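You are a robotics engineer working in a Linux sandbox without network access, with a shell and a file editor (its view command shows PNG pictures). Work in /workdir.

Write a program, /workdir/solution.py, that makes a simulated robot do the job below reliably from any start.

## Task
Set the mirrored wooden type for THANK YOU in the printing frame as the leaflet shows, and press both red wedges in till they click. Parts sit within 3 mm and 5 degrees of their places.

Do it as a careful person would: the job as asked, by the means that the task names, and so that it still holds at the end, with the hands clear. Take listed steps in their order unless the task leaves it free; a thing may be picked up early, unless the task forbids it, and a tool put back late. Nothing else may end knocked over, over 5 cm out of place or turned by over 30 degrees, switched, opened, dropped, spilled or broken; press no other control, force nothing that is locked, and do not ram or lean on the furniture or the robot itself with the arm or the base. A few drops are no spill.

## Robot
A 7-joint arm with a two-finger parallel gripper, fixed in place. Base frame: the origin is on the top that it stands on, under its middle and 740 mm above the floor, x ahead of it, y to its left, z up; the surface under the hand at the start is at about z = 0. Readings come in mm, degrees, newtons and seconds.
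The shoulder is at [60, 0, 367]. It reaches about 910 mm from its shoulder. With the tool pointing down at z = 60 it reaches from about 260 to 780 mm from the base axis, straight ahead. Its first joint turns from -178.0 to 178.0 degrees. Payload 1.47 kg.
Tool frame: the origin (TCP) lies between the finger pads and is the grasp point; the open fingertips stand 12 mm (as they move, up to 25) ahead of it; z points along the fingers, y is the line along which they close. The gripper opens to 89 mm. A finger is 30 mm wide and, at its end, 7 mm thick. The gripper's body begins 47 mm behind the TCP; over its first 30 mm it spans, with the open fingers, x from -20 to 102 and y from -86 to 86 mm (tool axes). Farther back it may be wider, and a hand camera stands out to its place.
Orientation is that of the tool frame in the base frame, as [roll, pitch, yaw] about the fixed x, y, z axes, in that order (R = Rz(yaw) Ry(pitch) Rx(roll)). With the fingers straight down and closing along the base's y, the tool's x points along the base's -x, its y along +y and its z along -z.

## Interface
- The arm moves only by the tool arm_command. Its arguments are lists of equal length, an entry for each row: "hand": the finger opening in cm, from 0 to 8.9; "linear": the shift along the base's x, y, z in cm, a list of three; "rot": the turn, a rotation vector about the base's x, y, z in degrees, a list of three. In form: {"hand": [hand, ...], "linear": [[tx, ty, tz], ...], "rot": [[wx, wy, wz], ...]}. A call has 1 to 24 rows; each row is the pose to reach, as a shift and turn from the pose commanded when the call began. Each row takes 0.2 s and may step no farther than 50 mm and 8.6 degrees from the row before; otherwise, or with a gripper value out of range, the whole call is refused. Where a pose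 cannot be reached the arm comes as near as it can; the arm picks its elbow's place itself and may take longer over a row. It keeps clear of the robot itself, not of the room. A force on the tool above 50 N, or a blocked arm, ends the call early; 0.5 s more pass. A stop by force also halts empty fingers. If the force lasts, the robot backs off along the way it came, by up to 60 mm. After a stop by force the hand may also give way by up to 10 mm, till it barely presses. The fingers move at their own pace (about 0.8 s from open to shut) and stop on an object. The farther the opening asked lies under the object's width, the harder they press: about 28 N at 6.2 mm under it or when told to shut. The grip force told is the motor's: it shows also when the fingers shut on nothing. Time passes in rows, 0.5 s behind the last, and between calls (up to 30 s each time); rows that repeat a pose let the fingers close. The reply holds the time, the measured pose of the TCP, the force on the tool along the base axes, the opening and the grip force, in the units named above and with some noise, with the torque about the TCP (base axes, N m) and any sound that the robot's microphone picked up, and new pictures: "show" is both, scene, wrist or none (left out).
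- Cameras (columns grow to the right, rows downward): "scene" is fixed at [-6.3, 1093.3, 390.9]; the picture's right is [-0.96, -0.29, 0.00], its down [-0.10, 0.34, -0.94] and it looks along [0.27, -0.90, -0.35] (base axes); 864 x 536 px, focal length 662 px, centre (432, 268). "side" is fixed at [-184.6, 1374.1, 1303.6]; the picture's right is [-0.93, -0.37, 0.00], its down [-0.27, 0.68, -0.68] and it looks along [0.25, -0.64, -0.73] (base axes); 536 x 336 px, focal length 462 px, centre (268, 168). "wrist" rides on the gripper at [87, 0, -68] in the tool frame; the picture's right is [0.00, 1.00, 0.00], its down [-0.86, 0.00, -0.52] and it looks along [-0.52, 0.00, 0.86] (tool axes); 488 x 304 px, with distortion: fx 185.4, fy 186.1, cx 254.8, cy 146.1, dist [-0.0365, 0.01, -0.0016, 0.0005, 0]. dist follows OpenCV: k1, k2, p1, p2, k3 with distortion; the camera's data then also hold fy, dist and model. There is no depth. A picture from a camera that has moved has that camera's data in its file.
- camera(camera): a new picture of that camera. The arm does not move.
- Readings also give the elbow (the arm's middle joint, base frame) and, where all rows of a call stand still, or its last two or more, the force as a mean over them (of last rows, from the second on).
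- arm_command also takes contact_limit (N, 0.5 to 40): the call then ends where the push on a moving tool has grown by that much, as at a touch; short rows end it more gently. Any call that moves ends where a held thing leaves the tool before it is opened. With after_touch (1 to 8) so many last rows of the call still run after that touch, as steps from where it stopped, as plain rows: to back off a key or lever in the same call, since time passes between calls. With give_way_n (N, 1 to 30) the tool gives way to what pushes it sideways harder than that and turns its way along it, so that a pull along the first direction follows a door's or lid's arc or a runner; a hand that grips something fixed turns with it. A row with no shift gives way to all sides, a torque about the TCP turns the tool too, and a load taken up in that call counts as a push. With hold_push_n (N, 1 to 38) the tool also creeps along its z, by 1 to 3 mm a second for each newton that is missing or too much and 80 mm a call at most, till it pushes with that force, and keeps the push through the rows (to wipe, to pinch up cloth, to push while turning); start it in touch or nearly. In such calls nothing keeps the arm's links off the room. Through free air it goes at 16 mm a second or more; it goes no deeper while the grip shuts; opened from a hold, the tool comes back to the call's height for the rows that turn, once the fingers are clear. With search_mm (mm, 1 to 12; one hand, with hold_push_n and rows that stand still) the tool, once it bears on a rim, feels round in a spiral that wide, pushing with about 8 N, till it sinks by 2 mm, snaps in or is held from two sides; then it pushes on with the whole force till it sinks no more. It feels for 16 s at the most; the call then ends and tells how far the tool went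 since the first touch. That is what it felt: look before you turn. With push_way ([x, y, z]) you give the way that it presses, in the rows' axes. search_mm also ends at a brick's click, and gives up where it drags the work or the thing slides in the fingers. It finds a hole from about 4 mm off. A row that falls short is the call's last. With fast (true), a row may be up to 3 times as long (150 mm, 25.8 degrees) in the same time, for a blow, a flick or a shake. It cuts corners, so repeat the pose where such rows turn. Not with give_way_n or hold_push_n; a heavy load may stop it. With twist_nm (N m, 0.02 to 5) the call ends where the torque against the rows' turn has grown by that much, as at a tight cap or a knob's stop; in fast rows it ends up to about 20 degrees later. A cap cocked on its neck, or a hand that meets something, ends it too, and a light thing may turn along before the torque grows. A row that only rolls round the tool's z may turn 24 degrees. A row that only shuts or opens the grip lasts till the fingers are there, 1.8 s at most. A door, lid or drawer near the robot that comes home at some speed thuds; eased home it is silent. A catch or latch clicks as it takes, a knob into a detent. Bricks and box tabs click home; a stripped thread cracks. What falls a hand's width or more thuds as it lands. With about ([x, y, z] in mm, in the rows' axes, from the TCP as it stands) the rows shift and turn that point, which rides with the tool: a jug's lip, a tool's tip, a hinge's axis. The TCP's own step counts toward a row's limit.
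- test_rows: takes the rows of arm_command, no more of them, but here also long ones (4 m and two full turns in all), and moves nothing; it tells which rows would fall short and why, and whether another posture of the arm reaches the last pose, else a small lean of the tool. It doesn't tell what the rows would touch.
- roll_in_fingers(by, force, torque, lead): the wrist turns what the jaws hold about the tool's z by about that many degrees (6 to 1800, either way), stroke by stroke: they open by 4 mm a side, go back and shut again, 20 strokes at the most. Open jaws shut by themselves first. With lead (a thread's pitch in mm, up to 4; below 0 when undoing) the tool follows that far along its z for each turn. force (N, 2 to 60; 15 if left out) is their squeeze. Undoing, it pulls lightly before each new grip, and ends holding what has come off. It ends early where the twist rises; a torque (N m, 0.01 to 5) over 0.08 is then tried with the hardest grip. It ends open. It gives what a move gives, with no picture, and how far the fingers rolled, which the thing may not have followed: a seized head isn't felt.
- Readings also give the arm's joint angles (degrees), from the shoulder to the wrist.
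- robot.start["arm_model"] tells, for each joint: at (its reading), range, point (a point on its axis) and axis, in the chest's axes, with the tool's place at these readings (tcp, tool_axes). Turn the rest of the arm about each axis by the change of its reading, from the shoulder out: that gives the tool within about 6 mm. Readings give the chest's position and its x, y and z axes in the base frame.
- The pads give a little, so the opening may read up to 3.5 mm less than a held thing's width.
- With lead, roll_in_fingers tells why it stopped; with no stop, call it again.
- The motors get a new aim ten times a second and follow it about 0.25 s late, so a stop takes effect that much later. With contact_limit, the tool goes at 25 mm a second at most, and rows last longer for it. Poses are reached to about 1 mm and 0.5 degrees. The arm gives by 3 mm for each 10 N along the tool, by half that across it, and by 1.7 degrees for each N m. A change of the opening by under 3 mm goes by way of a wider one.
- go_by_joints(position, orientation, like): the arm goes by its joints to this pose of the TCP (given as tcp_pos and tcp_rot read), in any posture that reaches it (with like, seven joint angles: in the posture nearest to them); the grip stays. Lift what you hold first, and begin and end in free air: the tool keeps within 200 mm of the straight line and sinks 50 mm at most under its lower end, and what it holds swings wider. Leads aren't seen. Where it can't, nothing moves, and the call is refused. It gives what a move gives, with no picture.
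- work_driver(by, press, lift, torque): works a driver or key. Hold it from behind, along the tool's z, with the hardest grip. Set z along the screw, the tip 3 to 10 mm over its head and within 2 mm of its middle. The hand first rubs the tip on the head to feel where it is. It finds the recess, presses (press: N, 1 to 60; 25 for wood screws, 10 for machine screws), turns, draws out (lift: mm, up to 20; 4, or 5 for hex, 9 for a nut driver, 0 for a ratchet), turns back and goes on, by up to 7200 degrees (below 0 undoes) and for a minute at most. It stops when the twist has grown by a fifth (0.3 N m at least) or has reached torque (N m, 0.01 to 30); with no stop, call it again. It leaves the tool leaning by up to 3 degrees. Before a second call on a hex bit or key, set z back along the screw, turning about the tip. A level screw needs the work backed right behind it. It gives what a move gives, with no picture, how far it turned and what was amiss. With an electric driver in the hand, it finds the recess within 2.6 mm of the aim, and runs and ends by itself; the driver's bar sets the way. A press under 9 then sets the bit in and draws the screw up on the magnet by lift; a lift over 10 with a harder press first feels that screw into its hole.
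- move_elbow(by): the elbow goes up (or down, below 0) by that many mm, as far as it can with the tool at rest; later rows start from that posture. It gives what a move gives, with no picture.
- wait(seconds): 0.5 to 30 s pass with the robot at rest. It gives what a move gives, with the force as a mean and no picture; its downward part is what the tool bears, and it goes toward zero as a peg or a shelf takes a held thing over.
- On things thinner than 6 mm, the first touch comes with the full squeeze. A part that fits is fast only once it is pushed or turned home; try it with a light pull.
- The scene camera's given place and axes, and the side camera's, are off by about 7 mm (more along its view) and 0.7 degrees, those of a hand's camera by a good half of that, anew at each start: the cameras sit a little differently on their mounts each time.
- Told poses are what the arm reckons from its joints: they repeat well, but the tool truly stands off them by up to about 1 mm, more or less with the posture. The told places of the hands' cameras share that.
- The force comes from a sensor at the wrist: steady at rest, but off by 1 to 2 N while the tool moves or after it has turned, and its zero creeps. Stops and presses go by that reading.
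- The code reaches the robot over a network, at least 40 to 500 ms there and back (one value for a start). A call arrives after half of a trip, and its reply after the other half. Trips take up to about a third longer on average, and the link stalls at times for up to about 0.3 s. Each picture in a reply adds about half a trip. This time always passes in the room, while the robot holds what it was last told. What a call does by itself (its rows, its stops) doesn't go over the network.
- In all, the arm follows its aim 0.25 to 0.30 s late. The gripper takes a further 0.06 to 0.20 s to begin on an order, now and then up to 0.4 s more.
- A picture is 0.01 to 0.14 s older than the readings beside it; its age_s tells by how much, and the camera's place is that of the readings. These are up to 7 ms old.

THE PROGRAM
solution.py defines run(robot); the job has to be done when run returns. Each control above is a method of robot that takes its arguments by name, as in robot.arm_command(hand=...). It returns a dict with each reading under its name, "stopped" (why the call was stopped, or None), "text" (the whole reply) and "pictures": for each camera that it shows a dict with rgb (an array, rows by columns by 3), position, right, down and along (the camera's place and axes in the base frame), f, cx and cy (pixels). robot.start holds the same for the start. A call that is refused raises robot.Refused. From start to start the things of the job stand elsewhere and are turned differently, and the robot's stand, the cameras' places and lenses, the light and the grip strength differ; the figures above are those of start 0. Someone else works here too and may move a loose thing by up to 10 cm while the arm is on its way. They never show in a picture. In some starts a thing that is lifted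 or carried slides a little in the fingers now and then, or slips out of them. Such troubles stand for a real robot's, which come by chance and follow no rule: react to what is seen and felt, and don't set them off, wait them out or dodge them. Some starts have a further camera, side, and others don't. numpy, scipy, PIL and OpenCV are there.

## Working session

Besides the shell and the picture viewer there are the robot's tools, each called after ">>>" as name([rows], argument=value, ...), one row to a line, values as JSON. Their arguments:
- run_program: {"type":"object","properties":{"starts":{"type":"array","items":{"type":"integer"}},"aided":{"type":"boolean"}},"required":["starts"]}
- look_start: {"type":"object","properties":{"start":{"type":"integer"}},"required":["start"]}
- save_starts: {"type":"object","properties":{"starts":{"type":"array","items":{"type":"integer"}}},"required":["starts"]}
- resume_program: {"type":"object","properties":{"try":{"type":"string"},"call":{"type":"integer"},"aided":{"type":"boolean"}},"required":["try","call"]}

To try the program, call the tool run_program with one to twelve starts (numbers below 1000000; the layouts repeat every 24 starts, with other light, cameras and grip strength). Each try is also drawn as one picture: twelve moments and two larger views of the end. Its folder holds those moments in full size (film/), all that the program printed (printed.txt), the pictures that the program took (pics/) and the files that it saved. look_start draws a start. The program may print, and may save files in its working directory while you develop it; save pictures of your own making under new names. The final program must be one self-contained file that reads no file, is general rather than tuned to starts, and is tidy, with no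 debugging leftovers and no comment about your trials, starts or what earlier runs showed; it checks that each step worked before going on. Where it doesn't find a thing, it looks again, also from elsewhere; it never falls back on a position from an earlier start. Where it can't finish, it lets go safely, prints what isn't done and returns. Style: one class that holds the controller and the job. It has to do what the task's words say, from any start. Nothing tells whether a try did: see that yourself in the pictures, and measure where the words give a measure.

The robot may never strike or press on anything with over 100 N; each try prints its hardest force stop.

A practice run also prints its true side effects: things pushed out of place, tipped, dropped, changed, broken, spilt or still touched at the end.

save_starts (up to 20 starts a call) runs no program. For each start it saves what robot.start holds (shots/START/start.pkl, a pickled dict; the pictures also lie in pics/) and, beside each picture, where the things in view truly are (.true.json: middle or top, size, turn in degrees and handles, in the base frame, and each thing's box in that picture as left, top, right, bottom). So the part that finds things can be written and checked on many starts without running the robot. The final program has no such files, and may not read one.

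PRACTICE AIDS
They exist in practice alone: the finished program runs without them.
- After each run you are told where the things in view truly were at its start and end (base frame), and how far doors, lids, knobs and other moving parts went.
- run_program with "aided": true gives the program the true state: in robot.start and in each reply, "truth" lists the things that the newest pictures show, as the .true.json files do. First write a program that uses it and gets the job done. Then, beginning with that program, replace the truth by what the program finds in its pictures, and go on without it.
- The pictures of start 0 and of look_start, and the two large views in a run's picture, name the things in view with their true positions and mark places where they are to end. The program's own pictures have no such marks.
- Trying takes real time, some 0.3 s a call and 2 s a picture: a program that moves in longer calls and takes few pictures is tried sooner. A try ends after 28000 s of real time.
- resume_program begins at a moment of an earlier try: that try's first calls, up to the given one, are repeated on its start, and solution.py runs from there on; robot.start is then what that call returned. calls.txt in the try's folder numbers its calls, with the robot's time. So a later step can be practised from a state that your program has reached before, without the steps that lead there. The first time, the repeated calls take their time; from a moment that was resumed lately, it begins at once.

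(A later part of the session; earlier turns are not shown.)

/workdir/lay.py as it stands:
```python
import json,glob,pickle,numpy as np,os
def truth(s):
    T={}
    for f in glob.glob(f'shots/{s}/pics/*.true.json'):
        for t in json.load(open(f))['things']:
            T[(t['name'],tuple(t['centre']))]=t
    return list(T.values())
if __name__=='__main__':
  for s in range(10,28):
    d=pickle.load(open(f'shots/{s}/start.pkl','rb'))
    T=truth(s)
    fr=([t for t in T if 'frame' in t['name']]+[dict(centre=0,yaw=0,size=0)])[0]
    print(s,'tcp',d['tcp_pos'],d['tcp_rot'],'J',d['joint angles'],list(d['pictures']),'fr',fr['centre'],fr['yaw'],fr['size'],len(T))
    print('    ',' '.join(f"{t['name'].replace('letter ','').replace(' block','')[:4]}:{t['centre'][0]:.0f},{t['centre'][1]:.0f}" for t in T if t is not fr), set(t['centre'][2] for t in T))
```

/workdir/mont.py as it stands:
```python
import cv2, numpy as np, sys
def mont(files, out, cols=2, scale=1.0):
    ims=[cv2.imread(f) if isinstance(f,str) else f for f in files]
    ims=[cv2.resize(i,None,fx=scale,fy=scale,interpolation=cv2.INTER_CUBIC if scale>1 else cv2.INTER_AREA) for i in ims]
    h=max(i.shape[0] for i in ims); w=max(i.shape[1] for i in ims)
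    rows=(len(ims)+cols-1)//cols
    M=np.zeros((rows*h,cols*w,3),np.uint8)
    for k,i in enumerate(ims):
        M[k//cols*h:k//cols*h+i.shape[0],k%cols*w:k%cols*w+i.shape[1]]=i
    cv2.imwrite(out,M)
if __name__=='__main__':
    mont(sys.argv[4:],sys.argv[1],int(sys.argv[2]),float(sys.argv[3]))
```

```bash
cd /workdir && cat src/see.py | head -c 29000
```

```text
    # ------------------------------------------------------------------ pictures

    def read_picture(self, picture, on_hand):
        """Balances a picture's colours on the green table and sorts its pixels by colour."""
        rgb = picture["rgb"].astype(np.float32)
        soft = cv2.blur(rgb, (5, 5))[::2, ::2].reshape(-1, 3)
        r, g, b = soft.T
        table = (g > r) & (g - (r + b) / 2 > 0.06 * g) & (g > 45)
        if table.sum() > 300:
            self.tint = np.median(soft[table], axis=0)
        rgb *= (CLOTH_RGB / self.tint).astype(np.float32)
        r, g, b = np.moveaxis(cv2.GaussianBlur(rgb, (0, 0), 0.6), 2, 0)
        total = r + g + b + 25
        warm, rosy, leafy = (r - b) / total, (r - g) / total, (2 * g - r - b) / total
        red = (rosy > 0.21) & (leafy < -0.12)
        wood = (warm > 0.115) & (rosy > 0.02) & ~red & (leafy > -0.1)
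        cloth = (leafy > 0.055) & (rosy < -0.015) & (total > 135)
        plain = ~(red | wood | cloth)
        axes = np.stack([picture["right"], picture["down"], picture["along"]], 1)
        u, _, vt = np.linalg.svd(axes)
        told = pose(picture["position"])
        told[:3, :3] = u @ vt
        view = Record(
            told=told, on_hand=on_hand, tool=self.tool, shape=r.shape,
            focal=np.array([picture["f"], picture.get("fy", picture["f"])]),
            centre=np.array([picture["cx"], picture["cy"]]),
            dist=np.array(picture.get("dist", np.zeros(5)), float), opening=self.width,
            colour=dict(red=red, wood=wood, cloth=cloth, forme=plain | wood, paper=plain & (total > 330)),
            # Each of these steps up by about one or more on entering what it names.
            signal=dict(wood=5 * np.clip(warm, 0, 0.25) * ~red, red=(r - 1.7 * g + 0.8 * b) / 80,
                        light=1.3 * np.log(g + b + 15),
                        ink=-r / cv2.dilate(r, np.ones((9, 9))).clip(30) * 1.6,
                        off_cloth=-np.clip(2 * g - r - b, 0, 70) / 40))
        view.hidden = self.hand_mask(view)
        return view

    def camera(self, view):
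        return view.told @ self.mount if view.on_hand else view.told

    def project(self, view, points):
        """Pixels of points in the base frame; those behind the camera land far outside."""
        local = apply(inv(self.camera(view)), points)
        depth = np.maximum(local[..., 2], 0.25 * norm(local[..., :2], axis=-1) + 1e-6)
        x, y = local[..., 0] / depth, local[..., 1] / depth
        k1, k2, p1, p2, k3 = view.dist
        rr = x * x + y * y
        near = np.minimum(rr, 3.5)
        gain = 1 + near * (k1 + near * (k2 + near * k3))
        return view.centre + view.focal * np.stack(
            [x * gain + 2 * p1 * x * y + p2 * (rr + 2 * x * x),
             y * gain + p1 * (rr + 2 * y * y) + 2 * p2 * x * y], -1)

    def on_level(self, view, pixel, z):
        """The point at height z that a pixel shows, or None above the horizon."""
        (fx, fy), (cx, cy) = view.focal, view.centre
        lens = np.array([[fx, 0, cx], [0, fy, cy], [0, 0, 1]])
        x, y = cv2.undistortPoints(np.array([[pixel]], float), lens, view.dist).ravel()
        camera = self.camera(view)
        ray = camera[:3, :3] @ (x, y, 1)
        return camera[:3, 3] + ray * (z - camera[2, 3]) / ray[2] if ray[2] < -0.15 else None

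    @staticmethod
    def sample(image, pixels, outside=0.0):
        grid = pixels.astype(np.float32).reshape(-1, pixels.shape[-2], 2)
        values = cv2.remap(image.astype(np.float32, copy=False), grid, None, cv2.INTER_LINEAR,
                           borderValue=outside)
        return values.reshape(pixels.shape[:-1])

    def cover(self, view, solids, grow=0):
        """The pixels that convex solids, given by their corners, take up."""
        mask = np.zeros(view.shape, np.uint8)
        for points in solids:
            pairs = (points[:, None] + points[None]).reshape(-1, 3) / 2
            hull = cv2.convexHull((self.project(view, pairs) * 16).astype(np.int32))
            cv2.fillConvexPoly(mask, hull, 1, shift=4)
        return cv2.dilate(mask, np.ones((2 * grow + 1,) * 2, np.uint8)).astype(bool)

    def without(self, view, pieces):
        """A picture with these pieces, given as kind and pose, blanked out."""
        solids = [apply(where, solid_of(kind)) for kind, where in pieces]
        return Record(**{**vars(view), "hidden": view.hidden | self.cover(view, solids, 2)})

    def hand_mask(self, view):
        boxes = finger_boxes(view.opening) + HAND_BOXES[:1 if view.on_hand else None]
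        return self.cover(view, [apply(view.tool, corners(box)) for box in boxes], 2)

    def off_table_mask(self, view):
        """Pixels that show the hand, the robot's stand or the leaflet."""
        solids = [corners(PLATE), corners(COLUMN)]
        if self.sheet is not None:
            solids.append(apply(self.sheet_face(), corners(
                ((-SHEET_HALF, 0, 3), (SHEET_HALF, 1, SHEET_LENGTH)))))
        camera = inv(self.camera(view))
        in_front = [points for points in solids if apply(camera, points)[:, 2].max() > 0]
        mask = view.hidden.copy()
        for points in in_front:
            between = (points[:, None] * 0.75 + points[None] * 0.25).reshape(-1, 3)
            cloud = np.concatenate([between, (points[:, None] + points[None]).reshape(-1, 3) / 2])
            cloud = cloud[apply(camera, cloud)[:, 2] > 5]
            if len(cloud) > 2:
                patch = np.zeros(view.shape, np.uint8)
                cv2.fillConvexPoly(patch, cv2.convexHull(self.project(view, cloud).astype(np.int32)), 1)
                mask |= patch.astype(bool) & ~view.colour["cloth"]
        return mask

    # ------------------------------------------------------------------ fitting outlines

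    @staticmethod
    def prism(outline, low, high, signal, spacing, axes=(0, 1, 2)):
        """Points along a prism's edges, as rows: place, direction, the normals of both faces."""
        ring = np.array([(*corner, 0.0) for corner in outline])
        up, edges = np.array([0.0, 0.0, 1.0]), []
        ways = np.roll(ring, -1, 0) - ring
        sides = np.cross(ways / norm(ways, axis=1)[:, None], up)
        for i, (a, way, side) in enumerate(zip(ring, ways, sides)):
            edges += [(a + high * up, way, side, up), (a + low * up, way, side, -up),
                      (a + low * up, (high - low) * up, side, sides[i - 1])]
        rows = []
        for start, way, first, second in edges:
            length = norm(way)
            if length > 4:
                for step in np.linspace(1.5, length - 1.5, max(2, round(length / spacing))):
                    rows.append((start + way * step / length, way / length, first, second))
        return signal, np.array(rows)[..., axes]

    def make_shapes(self):
        def rectangle(x0, x1, y):
            return [(x0, -y), (x1, -y), (x1, y), (x0, y)]

        shapes = {WEDGE: [self.prism(WEDGE_PROFILE, -19.5, 19.5, signal, 2, (0, 2, 1))
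                          for signal in ("red", "light")]}
        for kind, outlines in GLYPHS.items():
            x, y, top = SIZE[kind]
            shapes[kind] = [self.prism(rectangle(-x / 2, x / 2, y / 2), 0, SHOULDER_Z, "wood", 3)]
            ink = [self.prism(outline, SHOULDER_Z, top, "ink", 2)[1] for outline in outlines]
            shapes[kind].append(("ink", np.concatenate(ink)))
        _, body = self.prism(rectangle(-FRAME_X, FRAME_X, FRAME_Y), 0, WALL_TOP, "off_cloth", 4)
        _, bar = self.prism(rectangle(-FRAME_X, -ROW_END, FRAME_Y), FLOOR, WALL_TOP, "red", 4)
        shapes["frame"] = [("off_cloth", body[(body[:, 0, 0] > -ROW_END) & (body[:, 0, 2] == WALL_TOP)]),
                           ("red", bar[(bar[:, 0, 0] < -ROW_END - 1) | (bar[:, 0, 2] == WALL_TOP)])]
        _, sheet = self.prism(rectangle(-SHEET_HALF, SHEET_HALF, 1), 0, SHEET_LENGTH, "off_cloth", 8)
        shapes["sheet"] = [("off_cloth", apply(pose(turn=(-SHEET_LEAN, 0, 0)), sheet))]
        return shapes

    def trace(self, view, kind, where, reach):
        """Looks for a thing's outline within reach pixels of where it should be.

        Returns the outline points found, their pixels and normals, and how many were in view.
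        """
        eye = apply(inv(where), self.camera(view)[:3, 3])
        steps = np.arange(-reach - 1, reach + 1.01, 0.5)
        found, expected = [np.zeros((0, 7))], 0
        for signal, edges in self.shapes[kind]:
            at, way, first, second = np.moveaxis(edges, 1, 0)
            sight = (eye - at) / norm(eye - at, axis=1)[:, None]
            facing = np.sort([(first * sight).sum(1), (second * sight).sum(1)], axis=0)
            if signal == "light":  # creases, from a lit upper face to a shaded side
                rise = (second - first) @ where[2, :3]
                used, outward = (facing[0] > 0.3) & (np.abs(rise) > 0.3), (first - second) * rise[:, None]
            else:
                used, outward = (facing[0] <= 0) & (facing[1] > 0), first + second
            at, way, outward = at[used], way[used], outward[used]
            if not len(at) or signal == "ink" and eye[2] < SIZE[kind][2] + 10:
                continue
            pixel, ahead, out = self.project(view, apply(where, [at, at + 0.2 * way, at + 0.2 * outward]))
            normal = (ahead - pixel)[:, ::-1] * (1, -1)
            normal *= (np.sign(((out - pixel) * normal).sum(1)) / (norm(normal, axis=1) + 1e-9))[:, None]
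            line = pixel[:, None] + normal[:, None] * steps[:, None]
            inside = ((line > 1) & (line < np.array(view.shape[::-1]) - 2)).all((1, 2))
            shown = inside & (self.sample(view.hidden, (pixel - 2 * normal)[None])[0] < 0.5)
            profile = self.sample(view.signal[signal], line)
            drop = profile[:, :-4] - profile[:, 4:]
            weight = drop * (1 - 0.4 * (steps[2:-2] / reach) ** 2)
            best = weight.argmax(1)
            near = np.abs(np.arange(drop.shape[1]) - best[:, None]) <= 3
            peak = (drop * near).max(1)
            mass = np.maximum(drop - 0.6 * peak[:, None], 0) * near + 1e-9
            offset = mass @ steps[2:-2] / mass.sum(1)
            good = shown & (peak > 0.22)
            if signal == "off_cloth":
                beyond = pixel + normal * (offset[:, None] + 2.5)
                good &= self.sample(view.signal["off_cloth"], beyond[None])[0] < -0.3
            found.append(np.c_[at, pixel + normal * offset[:, None], normal][good])
            expected += shown.sum()
        return np.concatenate(found), expected

    def fit(self, views, kind, guess, spread, reaches=(5, 2.5, 1.5)):
        """Fits a thing's outline to pictures; returns its pose and the share of it that matches.

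        spread is how far it may be from the guess along and about its own axes (0: fixed).
        """
        spread = np.array(spread, float)
        free, state = spread > 0, np.zeros(6)

        def place(values):
            state[free] = values
            return guess @ pose(state[:3], state[3:])

        def errors(values):
            where = place(values)
            misses = [((self.project(view, apply(where, hit[:, :3])) - hit[:, 3:5]) * hit[:, 5:]).sum(1)
                      for view, (hit, _) in zip(views, traces)]
            return np.concatenate(misses + [values / spread[free]])

        for reach in reaches:
            traces = [self.trace(view, kind, place(state[free]), reach) for view in views]
            if sum(len(hit) for hit, _ in traces) < 12:
                return guess, 0.0
            result = least_squares(errors, state[free], loss="soft_l1" if reach > 3 else "cauchy",
                                   f_scale=0.3 + 0.15 * reach, max_nfev=10)
            state[free] = result.x
        matched = (np.abs(result.fun[:-free.sum()]) < 0.8).sum()
        return place(result.x), matched / max(sum(count for _, count in traces), 30)

    def fit_mount(self, views):
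        """Fits the hand camera's place on its mount, so that all pictures agree on where the letters are."""
        sightings = {}
        for view in views:
            for piece in self.find_letters(view, self.off_table_mask(view)):
                if piece.match > 0.8:
                    top = apply(piece.pose, (0, 0, SIZE[piece.kind][2]))
                    place = next((place for place in sightings if place[0] == piece.kind
                                  and norm(top - place[1:]) < 25), (piece.kind, *top))
                    sightings.setdefault(place, []).append((view, self.project(view, top)))
        repeated = [seen for seen in sightings.values() if len(seen) > 1]

        def errors(values):
            self.mount = pose(values[:3], values[3:])
            misses = [values / (8, 8, 8, 1, 1, 1)]
            for seen in repeated:
                points = np.array([self.on_level(view, pixel, SIZE["T"][2]) for view, pixel in seen])
                misses.append((points - points.mean(0))[:, :2].ravel())
            return np.concatenate(misses)

        start = np.r_[self.mount[:3, 3], turn_of(self.mount)]
        result = least_squares(errors, start, loss="soft_l1", f_scale=0.5)
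        debug('mount', result.x, 'n', [len(seen) for seen in repeated], 'rms', float(np.sqrt(np.mean(result.fun[6:] ** 2))) if repeated else None)
        errors(result.x)
        return sum(len(seen) - 1 for seen in repeated)

    # ------------------------------------------------------------------ finding the frame and the leaflet

    def table_maps(self, views, z):
        """For each colour, a plan of the level z: +1 where the pictures show it, -1 where not."""
        cells = np.stack(np.broadcast_arrays(MAP_X[None], MAP_Y[:, None], z), -1)
        maps, total = dict.fromkeys(views[0].colour, 0.0), 0.05
        for view in views:
            pixels = self.project(view, cells)
            hidden = view.hidden | self.cover(view, [corners(PLATE)]) * (not view.on_hand)
            trust = (1 - self.sample(hidden, pixels, 1.0)) * (1.0 if view.on_hand else 0.25)
            total = total + trust
            for name, mask in view.colour.items():
                maps[name] = maps[name] + trust * (2 * self.sample(mask, pixels) - 1)
        return {name: (votes / total).astype(np.float32) for name, votes in maps.items()}

    @staticmethod
    def match_stencil(maps, stencil, yaws):
        """The pose at which a stencil best fits the plans, and how well (at most 1)."""
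        half = int(max(np.hypot(max(-x0, x1), max(-y0, y1)) for _, x0, x1, y0, y1, _ in stencil) / CELL)
        span = np.arange(-half, half + 1) * CELL
        best = (-np.inf, None)
        for yaw in yaws:
            grid = np.stack(np.broadcast_arrays(span[None], span[:, None], 0.0), -1)
            x, y, _ = np.moveaxis(apply(flat(0, 0, 0, -yaw), grid), 2, 0)
            kernels = {}
            for name, x0, x1, y0, y1, weight in stencil:
                area = (x >= x0) & (x < x1) & (y >= y0) & (y < y1)
                kernels[name] = kernels.get(name, 0) + np.float32(weight) * area / area.sum()
            score = sum(cv2.filter2D(maps[name], -1, kernel.astype(np.float32),
                                     borderType=cv2.BORDER_CONSTANT) for name, kernel in kernels.items())
            row, column = np.unravel_index(score.argmax(), score.shape)
            if score[row, column] > best[0]:
                best = (score[row, column], flat(MAP_X[column], MAP_Y[row], 0, yaw))
        return best[1], best[0] / sum(entry[-1] for entry in stencil)

    def find_on_table(self, views, stencil, z, near=None):
        maps = self.table_maps(views, z)
        if near is None:
            near, _ = self.match_stencil(maps, stencil, np.arange(0, 360, 6))
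        return self.match_stencil(maps, stencil, yaw_of(near) + np.arange(-5, 6))

    def sheet_face(self):
        return self.sheet @ pose(turn=(-SHEET_LEAN, 0, 0))

    # ------------------------------------------------------------------ finding pieces

    @staticmethod
    def wood_share(kind, x, y):
        """1 where the point (x, y) of a block's top is bare wood, 0 where it is letter."""
        image = np.ones((400, 400), np.uint8)
        cv2.fillPoly(image, [np.int32(np.array(outline) * 64 + 3200) for outline in GLYPHS[kind]], 0, shift=4)
        grid = np.stack([x, y], -1).astype(np.float32) * 4 + 200
        return cv2.remap(cv2.GaussianBlur(image.astype(np.float32), (0, 0), 3.5), grid, None,
                         cv2.INTER_LINEAR, borderValue=1)

    def make_templates(self):
        """Each letter at each turn, as 2 mm cells: its pattern and the cells that it covers."""
        span = np.arange(-26, 27, 2.0)
        grid = np.stack(np.broadcast_arrays(span[None], span[:, None], 0.0), -1)
        names, patterns, covers = [], [], []
        for kind in GLYPHS:
            for yaw in np.arange(0, 180 if kind in SYMMETRIC else 360, 7.5):
                x, y, _ = np.moveaxis(apply(flat(0, 0, 0, -yaw), grid), 2, 0)
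                top = (np.abs(x) < SIZE[kind][0] / 2 - 0.5) & (np.abs(y) < SIZE[kind][1] / 2 - 0.5)
                pattern = self.wood_share(kind, x, y)
                pattern = (pattern - pattern[top].mean()) * top
                names.append((kind, yaw))
                patterns.append(pattern.ravel() / norm(pattern))
                covers.append(top.ravel())
        return names, np.array(patterns, np.float32).T, np.array(covers, np.float32).T

    def likeness(self, view, kind, where):
        """How well the picture shows this letter at this pose: a correlation, at most 1."""
        width, length, top = SIZE[kind]
        x, y = np.meshgrid(np.arange(1 - width / 2, width / 2), np.arange(1 - length / 2, length / 2))
        pixels = self.project(view, apply(where, np.stack([x, y, 0 * x + top - 1], -1)))
        shown = self.sample(view.hidden, pixels, 1.0) < 0.5
        seen = self.sample(view.signal["wood"] - view.signal["ink"], pixels)[shown]
        if shown.mean() < 0.75 or seen.std() < 0.1:
            return 0.0
        green = self.sample(view.colour["cloth"], pixels)[shown].mean()
        return np.corrcoef(seen, self.wood_share(kind, x, y)[shown])[0, 1] - green

    def find_letters(self, view, ignore):
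        """The blocks that stand letter up on the table, outside the pixels to ignore."""
        eye = self.camera(view)[:3, 3]
        span = np.arange(-1, 1, 1 / min(0.8 * eye[2], 250)) * min(1.6 * eye[2], 500)
        middle = eye + self.camera(view)[:3, 2] * eye[2] * 0.5
        cells = np.stack(np.broadcast_arrays(middle[0] + span[None], middle[1] + span[:, None],
                                             SHOULDER_Z + 1), -1)
        pixels = self.project(view, cells)
        wood = self.sample(view.colour["wood"] & ~ignore, pixels)
        other = self.sample(view.colour["cloth"] | view.colour["red"] | ignore, pixels, 1.0)
        shade = self.sample(view.signal["wood"] - view.signal["ink"], pixels)
        contrast = cv2.blur(shade ** 2, (13, 13)) - cv2.blur(shade, (13, 13)) ** 2
        likely = (cv2.blur(wood, (17, 17)) > 0.2) & (cv2.blur(other, (13, 13)) < 0.06) & (contrast > 0.04)
        rows, columns = np.nonzero(likely[13:-13, 13:-13])
        if not len(rows):
            return []

        def windows(image):
            return np.lib.stride_tricks.sliding_window_view(image, (27, 27))[rows, columns].reshape(len(rows), -1)

        names, patterns, covers = self.templates
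        seen = windows(shade)
        count = covers.sum(0)
        scatter = np.maximum(seen ** 2 @ covers - (seen @ covers) ** 2 / count, 1.0)
        score = seen @ patterns / np.sqrt(scatter) - 1.5 * (windows(other) @ covers) / count
        places, found = cells[rows + 13, columns + 13], []
        while score.max() > 0.5:
            best = np.unravel_index(score.argmax(), score.shape)[0]
            gaps = norm(places - places[best], axis=1)
            local = np.where(gaps[:, None] < 9, score, -1)
            tried = {}
            for index in np.argsort(-local.max(0))[:25]:
                kind, yaw = names[index]
                if kind not in tried and len(tried) < 3 and local[:, index].max() > score.max() - 0.15:
                    guess = flat(*places[local[:, index].argmax()][:2], 0, yaw)
                    where, share = self.fit([view], kind, guess, (3, 3, 0, 0, 0, 6), (2.5, 1.5))
                    tried[kind] = Record(kind=kind, pose=where, match=self.likeness(view, kind, where) * (share > 0.55))
            winner = max(tried.values(), key=lambda piece: piece.match)
            if winner.match > 0.72:
                found.append(winner)
            score[gaps < (28 if winner.match > 0.72 else 12)] = -1
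        return found

    def blobs(self, view, mask, z):
        """Patches of a mask that are the size of a piece: their place at height z and pixels."""
        count, labels, stats, centres = cv2.connectedComponentsWithStats(mask.astype(np.uint8))
        eye, found = self.camera(view), []
        for label in range(1, count):
            point = self.on_level(view, centres[label], z) if stats[label, 4] > 12 else None
            if point is not None:
                depth = apply(inv(eye), point)[2]
                area = stats[label, 4] * depth ** 3 / norm(point - eye[:3, 3]) / view.focal.prod()
                if 150 < area < 7000:
                    found.append((point, labels == label))
        return found

    def overlap(self, view, kind, where, patch):
        drawn = self.cover(view, [apply(where, solid_of(kind))]) & ~view.hidden
        return (drawn & patch).sum() / max((drawn | patch).sum(), 1)

    def find_wedges(self, view, ignore):
        found = []
        for point, patch in self.blobs(view, view.colour["red"] & ~ignore, 11):
            guesses = [flat(*point[:2], 0, yaw) for yaw in range(0, 180, 15)]
            guess = max(guesses, key=lambda where: self.overlap(view, WEDGE, where, patch))
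            where, share = self.fit([view], WEDGE, guess, (3, 3, 0, 0, 0, 10), (4, 2, 1.5))
            if share > 0.68 and self.overlap(view, WEDGE, where, patch) > 0.6:
                found.append(Record(kind=WEDGE, pose=where, match=share))
        return found

    # ------------------------------------------------------------------ finding a piece that lies anyhow

    def relief(self, point):
        """A plan round a point, in 1 mm cells, of how high the known things stand."""
        span = np.arange(-120.0, 121.0)
        cells = np.stack(np.broadcast_arrays(point[0] + span[None], point[1] + span[:, None], 0.0), -1)
        heights = np.zeros(cells.shape[:2], np.float32)
        for where, box in self.things_on_table():
            low, high = np.sort(apply(where, box)[:, 2])
            inside = box_distance(cells + (0, 0, (low + high) / 2), where, box) < -1
            heights[inside] = np.maximum(heights[inside], high)
        return heights

    def evidence(self, view, kind, point, heights):
        """What a picture says for or against a piece's body and letter, and above which height it sees."""
        colour = view.colour["red" if kind == WEDGE else "wood"]
        known = self.known_mask(view, kind == WEDGE)
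        dark = view.colour["forme"] & ~view.colour["wood"]
        dull = known | self.cover(view, [apply(self.frame, corners(FRAME_BOX))])
        body, ink = [cv2.GaussianBlur(np.float32(np.where(shown, np.where(alike, 0.2, 1), -1) * ~view.hidden),
                                      (0, 0), 0.8) for shown, alike in ((colour, known), (dark, dull))]
        sight = self.camera(view)[:3, 3] - (*point[:2], 20)
        sight /= norm(sight)
        cells = np.stack(np.meshgrid(*[np.arange(len(heights))] * 2), -1)
        horizon = np.max([self.sample(heights, cells + sight[:2] * step) - sight[2] * step
                          for step in range(0, 45, 3)], axis=0)
        return Record(view=view, body=body, ink=ink, sight=sight, horizon=horizon)

    def find_pose(self, kind, views, point):
        """The pose near a point that best explains pictures from several sides, and how well (at most 1)."""
        heights = self.relief(point)
        clues = [self.evidence(view, kind, point, heights) for view in views]
        points, normals = surface_of(kind)
        inked = np.zeros(len(points), bool)
        if kind != WEDGE:
            inked = (normals[:, 2] > 0) & (self.wood_share(kind, *points.T[:2, None])[0] < 0.5)

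        def rate(centres, turns):
            places = centres[:, None] + points @ turns.transpose(0, 2, 1)
            cells = places[..., :2] - point[:2] + len(heights) // 2
            total, area = -len(clues) * (places[..., 2] < self.sample(heights, cells) - 2).sum(1), 1.0
            for clue in clues:
                pixels = self.project(clue.view, places)
                says = np.where(inked, self.sample(clue.ink, pixels), self.sample(clue.body, pixels))
                weight = np.maximum(clue.sight @ turns @ normals.T, 0) * (
                    places[..., 2] > self.sample(clue.horizon, cells) - 2)
                total, area = total + (weight * says).sum(1), area + weight.sum(1)
            return total, total / area

        span = np.arange(-45, 46, 3.0)
        grid = np.stack(np.meshgrid(point[0] + span, point[1] + span, np.arange(9, 55, 3.0)), -1)
        votes = sum(self.sample(cv2.GaussianBlur(np.maximum(clue.body, 0), (0, 0), 7),
                                self.project(clue.view, grid)) for clue in clues)
        chance = np.random.default_rng(0)
        turns = Rotation.from_quat(chance.normal(size=(2500, 4))).as_matrix()
        centres = grid.reshape(-1, 3)[votes.argmax()] + chance.normal(0, 3, (len(turns), 3))
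        flips = Rotation.create_group("D4").as_matrix()
        # The best guesses each try small changes, and now and then the turns that leave a box much the same.
        for stage, kept in enumerate((100, 80, 60, 40, 40, 30, 20, 20, 10, 10, 5, 5, 5, 5)):
            best = np.argsort(-rate(centres, turns)[0])[:kept]
            steps = 0.82 ** stage * chance.normal(size=(kept, 16, 6)) * (np.arange(16) > 0)[:, None]
            tweaks = Rotation.from_rotvec(0.2 * steps[..., 3:].reshape(-1, 3)).as_matrix().reshape(kept, 16, 3, 3)
            if stage % 3 == 2:
                tweaks[:, -len(flips):], steps[:, -len(flips):] = flips, 0
            centres, turns = centres[best, None] + 3 * steps[..., :3], turns[best, None] @ tweaks
            chosen = rate(centres.reshape(-1, 3), turns.reshape(-1, 3, 3))[0].reshape(kept, -1).argmax(1)
            centres, turns = centres[range(kept), chosen], turns[range(kept), chosen]
        scores, qualities = rate(centres, turns)
        where = pose(centres[scores.argmax()])
        where[:3, :3] = turns[scores.argmax()]
        return where @ pose((0, 0, -SIZE[kind][2] / 2)), qualities[scores.argmax()]
```

```bash
cd /workdir && sed -n 65,225p src/job.py; cat src/debug.py src/tail.py; cat t8.py tex.py; cat lg.sh sub.py
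```

```text
                if plan.put is None:
                    return self.insert(slot)
                self.put_down(plan.put)
            except Setback as trouble:
                print(f"{slot.kind}: {trouble}.")
                troubles.append(str(trouble))
                if self.knocks > 2 or troubles.count(str(trouble)) > 4:
                    break
        raise Setback(f"{slot.kind} could not be set")

    def fetch(self, slot):
        """Looks at the piece for a slot from just above it, and picks it up."""
        self.straighten_arm()
        for _ in range(6):
            piece = self.locate(slot.kind)
            plan = self.plan_setting(piece, slot) or self.plan_staging(piece, slot)
            if plan is None:
                self.forget(piece)
                raise Setback("no grasp reaches the piece")
            distance, angle = apart(self.tool, backed(plan.pick, HOVER))
            if piece.range < CLOSE and distance < 20 and angle < 25:
                self.pick_up(plan)
                return plan
            self.travel(backed(plan.pick, HOVER), plan.opening)
            self.take_stock(self.look())
            if piece in self.loose and piece.range >= CLOSE:
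                self.forget(piece)
        raise Setback("the piece is not where it was seen")

    def pick_up(self, plan):
        piece = plan.piece
        debug('pick', piece.kind, centre_of(piece), yaw_of(piece.pose), 'tilt', tilt_of(piece.pose), piece.match, 'open', plan.opening, 'twist', twist_of(plan.pick), 'z', plan.pick[:3, 2] * 100, 'stage', plan.put is not None and plan.up)
        self.loose.remove(piece)
        self.astray = piece.kind
        self.move(backed(plan.pick, 30), plan.opening)
        if self.feel(plan.pick, limit=6, step=3):
            raise Setback("a finger met something on the way down")
        self.set_fingers(plan.width - 10)
        if not -4.5 < self.width - plan.width < (2.5 if plan.put is None else 20):
            raise Setback("the fingers did not close on the piece")
        grip = plan.grip.copy()
        grip[[0, 2], 3] = (inv(self.tool) @ plan.pick @ plan.grip)[[0, 2], 3]
        self.held = Record(kind=piece.kind, grip=grip, width=min(self.width, plan.width))
        self.move(raised(self.aim, max(LIFT - apply(piece.pose, solid_of(piece.kind))[:, 2].min(), 20)))

    def holding(self, where):
        """The tool pose that puts the held piece at this pose."""
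        return where @ inv(self.held.grip)

    def insert(self, slot):
        """Lowers the held piece into its row, pushes it home, lets go and checks it."""
        row = [other for other in self.slots if other.y == slot.y]
        gap = max(other.short for other in row) - slot.short
        for further, aside in ((0, 0), (0, 0), (0, 1.2), (0, -1.2), (5, 0), (0, 2.4), (0, -2.4), (9, 0)):
            back = 0.3 * further if slot.kind == WEDGE else gap + 4 + further
            above = self.holding(self.seat(slot) @ pose((-back, 0, LIFT - FLOOR)))
            # A wedge is looked at from where the red bar is not behind it.
            self.travel(above @ pose((-22 * (slot.kind == WEDGE), 0, 0)))
            view = self.look()
            self.follow_grip(view)
            if not self.follow_frame(view, (slot.kind, view.tool @ self.held.grip)):
                continue
            seat = self.seat(slot)
            debug('  seat room', self.clearance(self.holding(seat), self.held.width + 2), 'aside', aside)
            if self.clearance(self.holding(seat), self.held.width + 2) < -0.5:
                raise Setback("the piece has slid in the fingers")
            entry = self.holding(seat @ pose((-back, aside, 0)))
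            self.move(raised(entry, 27))
            self.heard = ""
            self.feel(raised(entry, 4), limit=6, step=2)
            depth = WALL_TOP - (self.tool @ self.held.grip)[2, 3]
            debug('  depth', depth, self.force)
            if depth > 2.5:
                break
            self.move(raised(self.aim, 25))
        else:
            raise Setback("the piece does not go into its row")
        if slot.kind == WEDGE:
            self.feel(raised(entry, -4), limit=15, step=1)
        else:
            self.feel(raised(entry, 0.5), limit=8, step=1.5)
            self.feel(self.holding(seat @ pose((1.0, aside, 0.5))), limit=8, step=1 + gap / 20)
        for other in row:
            other.short = min(other.short, slot.short)
        debug('  home', (inv(seat) @ self.tool @ self.held.grip)[:3, 3], self.force, self.heard)
        self.release()
        if slot.kind == WEDGE and "snap" not in self.heard:
            self.press_wedge(slot)
        self.move(raised(self.aim, HOVER))
        slot.filled = self.check_slot(slot, self.look())
        if not slot.filled:
            self.leads.append(seat[:3, 3])
            raise Setback("the piece does not sit right")
        self.astray = None

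    def press_wedge(self, slot):
        """Presses a wedge that has not clicked with the shut fingers."""
        top = self.seat(slot) @ downward(-10, 0, SIZE[WEDGE][2] + tip_lead(0), 0)
        top[:3, :3] = self.aim[:3, :3]
        self.move(raised(self.aim, 35))
        self.set_fingers(0)
        self.move(raised(top, 14))
        for limit in (15, 30):
            if "snap" not in self.heard:
                self.feel(raised(top, -10), limit=limit, step=1)
        self.move(raised(self.aim, 10))
        if "snap" not in self.heard:
            raise Setback("the wedge did not click")

    def put_down(self, put):
        """Stands the held piece on the table, from this tool pose."""
        debug('put down', (put @ self.held.grip)[:3, 3], 'twist', twist_of(put), 'z', put[:3, 2] * 100, 'tilt', tilt_of(put @ self.held.grip))
        self.travel(raised(put, LIFT))
        self.move(raised(put, 25))
        self.feel(raised(put, -5), limit=4, step=2)
        debug('  down', self.tool[2, 3] - put[2, 3], self.force)
        self.release(16)
        self.move(raised(self.aim, HOVER))

    def put_aside(self):
        """Stands the held piece on the nearest free spot, on whichever face is lowest."""
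        piece = Record(kind=self.held.kind, pose=self.tool @ self.held.grip)
        up = max(np.r_[np.eye(3), -np.eye(3)], key=lambda axis: piece.pose[2, :3] @ axis)
        put = self.plan_put(Record(piece=piece, pick=self.aim, up=up, grip=self.held.grip, width=self.held.width),
                            self.free_spots(centre_of(piece)))
        if put is None:
            raise Setback("there is no free spot for the piece")
        self.put_down(put)

    def release(self, extra=10):
        self.held = None
        self.set_fingers(min(self.width + extra, WIDE_OPEN))

    def recover(self):
        """Gets the hand empty and up into free air, and looks for the piece in work from there."""
        if self.held is None and self.opening < self.width - 2:
            self.set_fingers(min(self.width + 10, WIDE_OPEN))
        if self.aim[2, 3] < 80:
            self.move(backed(self.aim, 80 - self.aim[2, 3]))
        if self.held is not None:
            self.put_aside()
        self.searched = []
        self.leads.append(apply(self.tool, (0, 0, 20)))
        self.take_stock(self.look())

    def check_slot(self, slot, view):
        """Whether a slot holds its piece; if this picture leaves a doubt, others are taken."""
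        for twist in (None, -70, 70):
            if twist is not None:
                view = self.look_at(self.seat(slot)[:3, 3], 180, twist)
            if view is not None and self.follow_frame(view, (slot.kind, self.seat(slot))):
                if self.sits_right(view, slot):
                    return True
        return False

    def check_forme(self, slots):
        """Looks at the pieces in these slots once more; tells whether all sit right."""
        view = self.look_at(self.frame[:3, 3], 200)
        for slot in slots:
            slot.filled = self.check_slot(slot, view)
        return all(slot.filled for slot in slots)


import time, pickle, traceback
np.set_printoptions(suppress=True, precision=1, linewidth=250)
_T = []


def debug(*words):
    print(f"[{_T[0].reply['t']:.0f}]" if _T and hasattr(_T[0], 'reply') else '', *[f'{w:.2f}' if isinstance(w, float) else w for w in words])


_K = []


def keep(job, kind, views, point):
    _K.append(0)
    slim = [dict(vars(v), signal={k: s.astype(np.float16) for k, s in v.signal.items()}) for v in views]
    pickle.dump(dict(kind=kind, views=slim, point=point, mount=job.mount, frame=job.frame, sheet=job.sheet, wall=job.wall,
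                     filled=[s.filled for s in job.slots], loose=[(p.kind, p.pose) for p in job.loose]), open(f'exam{len(_K)}.pkl', 'wb'))
    return len(_K)


def run(robot):
    job = Typesetter(robot)
    _T.append(job)
    t0 = time.process_time()
    try:
        job.run()
    except Exception:
        print(traceback.format_exc())
    debug('cpu', time.process_time() - t0, 'views', len(job.views))
    pickle.dump(dict(mount=job.mount, frame=job.frame, sheet=job.sheet, tools=[(v.tool, v.opening, v.told) for v in job.views]), open('state.pkl', 'wb'))


def run(robot):
    Typesetter(robot).run()
from tex import *
def soft(ws,kind,f,s=0.5):
    r=[];n=0
    for w in ws:
        hit,c=v.trace(w,kind,f,1.5); n+=c
        r.append(((v.project(w,apply(f,hit[:,:3]))-hit[:,3:5])*hit[:,5:]).sum(1))
    r=np.concatenate(r); return np.exp(-(r/s)**2).sum()/max(n,30)
for a in sys.argv[1:]:
    p=a.split(','); kind,ws,pt=load(*map(int,p[:3]))
    if len(p)>3: kind=p[3]
    if len(p)>4: pt=np.array([float(p[4]),float(p[5]),12])
    where,q=v.find_pose(kind,ws,pt)
    mid=pose((0,0,SIZE[kind][2]/2))
    turns=[(0,ang,0) for ang in range(0,360,20)] if kind==WEDGE else Rotation.create_group('O').as_rotvec(degrees=True)
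    t=time.time()
    res=[v.fit(ws,kind,where@mid@pose(turn=tt)@inv(mid),(3,3,3,8,12,8),(3,2,1.5))+(tt,) for tt in turns]
    res=sorted(((s,soft(ws,kind,f),f,tt) for f,s,tt in res),key=lambda r:-r[0])
    keep=[]
    for r in res:
        if all(r[2][:3,2]@k[2][:3,2]<0.9 or (kind not in SYMMETRIC and r[2][:3,0]@k[2][:3,0]<0.9) for k in keep): keep.append(r)
    print(a,kind,f'q{q:.2f} {time.time()-t:.1f}s',apply(keep[0][2],mid[:3,3]).round(1),' | '.join(f'{s:.2f} {so:.2f} up{f[2,:3].round(2)} t{norm(tt):.0f}' for s,so,f,tt in keep[:3]),flush=True)
from tv import *
def load(run,s,n):
    d=f'/workdir/runs/{run:03d}_start{s}'
    e=pickle.load(open(f'{d}/exam{n}.pkl','rb'))
    v.mount,v.frame,v.sheet,v.wall=e['mount'],e['frame'],e['sheet'],e['wall']
    v.slots=v.make_slots()
    for sl,f in zip(v.slots,e['filled']): sl.filled=f
    v.loose=[Record(kind=k,pose=p,match=1,range=100,examined=False) for k,p in e['loose']]
    st=pickle.load(open(d+'/state.pkl','rb')); fs=sorted(glob.glob(d+'/pics/*_wrist.png'))[1:]
    ws=[]
    for w in e['views']:
        i=[k for k,(t,o,told) in enumerate(st['tools']) if np.allclose(told,w['told'],atol=1e-9)][0]
        p=json.load(open(fs[i][:-4]+'.json')); p['rgb']=cv2.imread(fs[i])[...,::-1].copy(); told=w['told']
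        p=dict(p,position=told[:3,3],right=told[:3,0],down=told[:3,1],along=told[:3,2])
        v.tool,v.width=w['tool'],w['opening']
        x=v.read_picture(p,True); x.rgb=p['rgb']; ws.append(x)
    return e['kind'],ws,e['point']
def draw(w,kind,where,half=32,k=6,lines=True):
    c=v.project(w,apply(where,[[0,0,11]]))[0]; x0,y0=int(c[0])-half,int(c[1])-half
    pad=cv2.copyMakeBorder(w.rgb[...,::-1],400,400,400,400,cv2.BORDER_CONSTANT)
    im=cv2.resize(pad[y0+400:y0+400+2*half,x0+400:x0+400+2*half],None,fx=k,fy=k,interpolation=cv2.INTER_CUBIC)
    if not lines: return im
    if kind==WEDGE:
        C=solid_of(kind); E=[(2*i,2*i+1) for i in range(6)]+[(2*i+j,(2*i+2)%12+j) for i in range(6) for j in (0,1)]
    else:
        C=corners(box_of(kind)); E=[(i,j) for i in range(8) for j in range(i) if (C[i]!=C[j]).sum()==1]
    P=(v.project(w,apply(where,C))-(x0,y0)+.5)*k
    for i,j in E: cv2.line(im,tuple(np.int32(P[i])),tuple(np.int32(P[j])),(0,255,255) if C[i,2]>20 and C[j,2]>20 else (255,255,0),1)
    return im
if __name__=='__main__':
    ims=[]
    for a in sys.argv[1:]:
        kind,ws,pt=load(*map(int,a.split(',')))
        t=time.time(); where,q=v.find_pose(kind,ws,pt); print(a,kind,apply(where,(0,0,SIZE[kind][2]/2)),'up',where[2,:3],round(yaw_of(where)),round(q,2),round(time.time()-t,1))
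        h=24 if kind==WEDGE else 48
        ims+=[draw(w,kind,where,h,288//(2*h)) for w in ws]+[np.zeros((288,288,3),np.uint8)]*(4-len(ws))
    mont(ims,'v/a.png',4,1)
#!/bin/bash
# lg.sh run start : compact log
grep -v -E '\] +(frame|stock|seat room|depth|sits|home|mount)|heard: snap' runs/$(printf %03d $1)_start$2/printed.txt | sed -E 's/; torque:.*joint angles/ J/; s/; elbow: \[[^]]*\]//; s/; joints allow.*chest axes: \[\[[^;]*\]\]//; s/ +/ /g' | cut -c1-${3:-260}
def sub(f,pairs):
    s=open(f).read()
    for a,b in pairs:
        assert a in s,(f,a)
        s=s.replace(a,b)
    open(f,'w').write(s)
def between(f,a,b,new):
    s=open(f).read(); i=s.index(a); j=s.index(b,i+1) if b else len(s)
    open(f,'w').write(s[:i]+new+s[j:])
```

```bash
cd /workdir; cat tv.py; ls runs | tail -30; ls runs/012_start14 | head -30
```

```text
import sys,pickle,time,glob,json,os
exec(''.join(open(f'/workdir/src/{n}.py').read() for n in ('head','job','plan','move','see')))
from lay import truth
from mont import mont
np.set_printoptions(suppress=True,linewidth=200,precision=2)
def debug(*a): print(*a)
class Fake:
    class Refused(Exception): pass
    def __init__(s,start): s.start=start
v=Typesetter(Fake(pickle.load(open('/workdir/shots/0/start.pkl','rb'))))
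def views(d):
    v.note(d)
    out={}
    for n,p in d['pictures'].items(): out[n]=v.read_picture(p,n=='wrist'); out[n].rgb=p['rgb']
    return out
def runviews(run,start,n=None):
    run=f'/workdir/runs/{run:03d}_start{start}'
    st=pickle.load(open(run+'/state.pkl','rb')); v.mount,v.frame,v.sheet=st['mount'],st['frame'],st['sheet']
    fs=sorted(glob.glob(run+'/pics/*_wrist.png'))[1:]; out=[]
    assert len(fs)==len(st['tools']),(len(fs),len(st['tools']))
    for f,(tool,op,told) in list(zip(fs,st['tools']))[:n]:
        p=json.load(open(f[:-4]+'.json')); p['rgb']=cv2.imread(f)[...,::-1].copy()
        p=dict(p,position=told[:3,3],right=told[:3,0],down=told[:3,1],along=told[:3,2])
        v.tool,v.width=tool,op
        w=v.read_picture(p,True); w.rgb=p['rgb']; w.name=os.path.basename(f); out.append(w)
    return out
def classes(w):
    im=np.zeros(w.shape+(3,),np.uint8)
    for n,c in (('forme',(70,70,70)),('paper',(230,230,230)),('cloth',(60,160,60)),('wood',(40,170,240)),('red',(0,0,255))): im[w.colour[n]]=c
    e=cv2.Canny(w.hidden.astype(np.uint8)*255,50,100)>0; im[e]=(255,0,255)
    return im
def overlay(w,items,k=5,half=45,reach=2):
    if half:
        c=v.project(w,apply(items[0][1],[[0,0,11]]))[0]; x0,y0=int(c[0])-half,int(c[1])-half
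        pad=cv2.copyMakeBorder(w.rgb[...,::-1],400,400,400,400,cv2.BORDER_CONSTANT)
        im=pad[y0+400:y0+400+2*half,x0+400:x0+400+2*half]
    else: x0=y0=0; im=w.rgb[...,::-1]
    im=cv2.resize(im,None,fx=k,fy=k,interpolation=cv2.INTER_CUBIC)
    for kind,where in items:
        hit,n=v.trace(w,kind,where,reach)
        for P,col in ((v.project(w,apply(where,hit[:,:3])),(255,255,0)),(hit[:,3:5],(0,255,255))):
            for p in P: cv2.circle(im,tuple(int(round(a)) for a in (p-(x0,y0)+.5)*k-.5),1,col,-1)
    return im
003_start0
004_start0
005_start1
006_start0
007_start0
008_start8
009_start0
009_start17
009_start8
010_start1
010_start12
010_start14
010_start2
010_start20
010_start7
011_start7
012_start1
012_start14
012_start18
012_start2
012_start20
012_start7
013_start0
calls.txt
exam1.pkl
exam2.pkl
exam3.pkl
exam4.pkl
exam5.pkl
exam6.pkl
exam7.pkl
exam8.pkl
film
film.png
pics
printed.txt
solution.py
state.pkl
```

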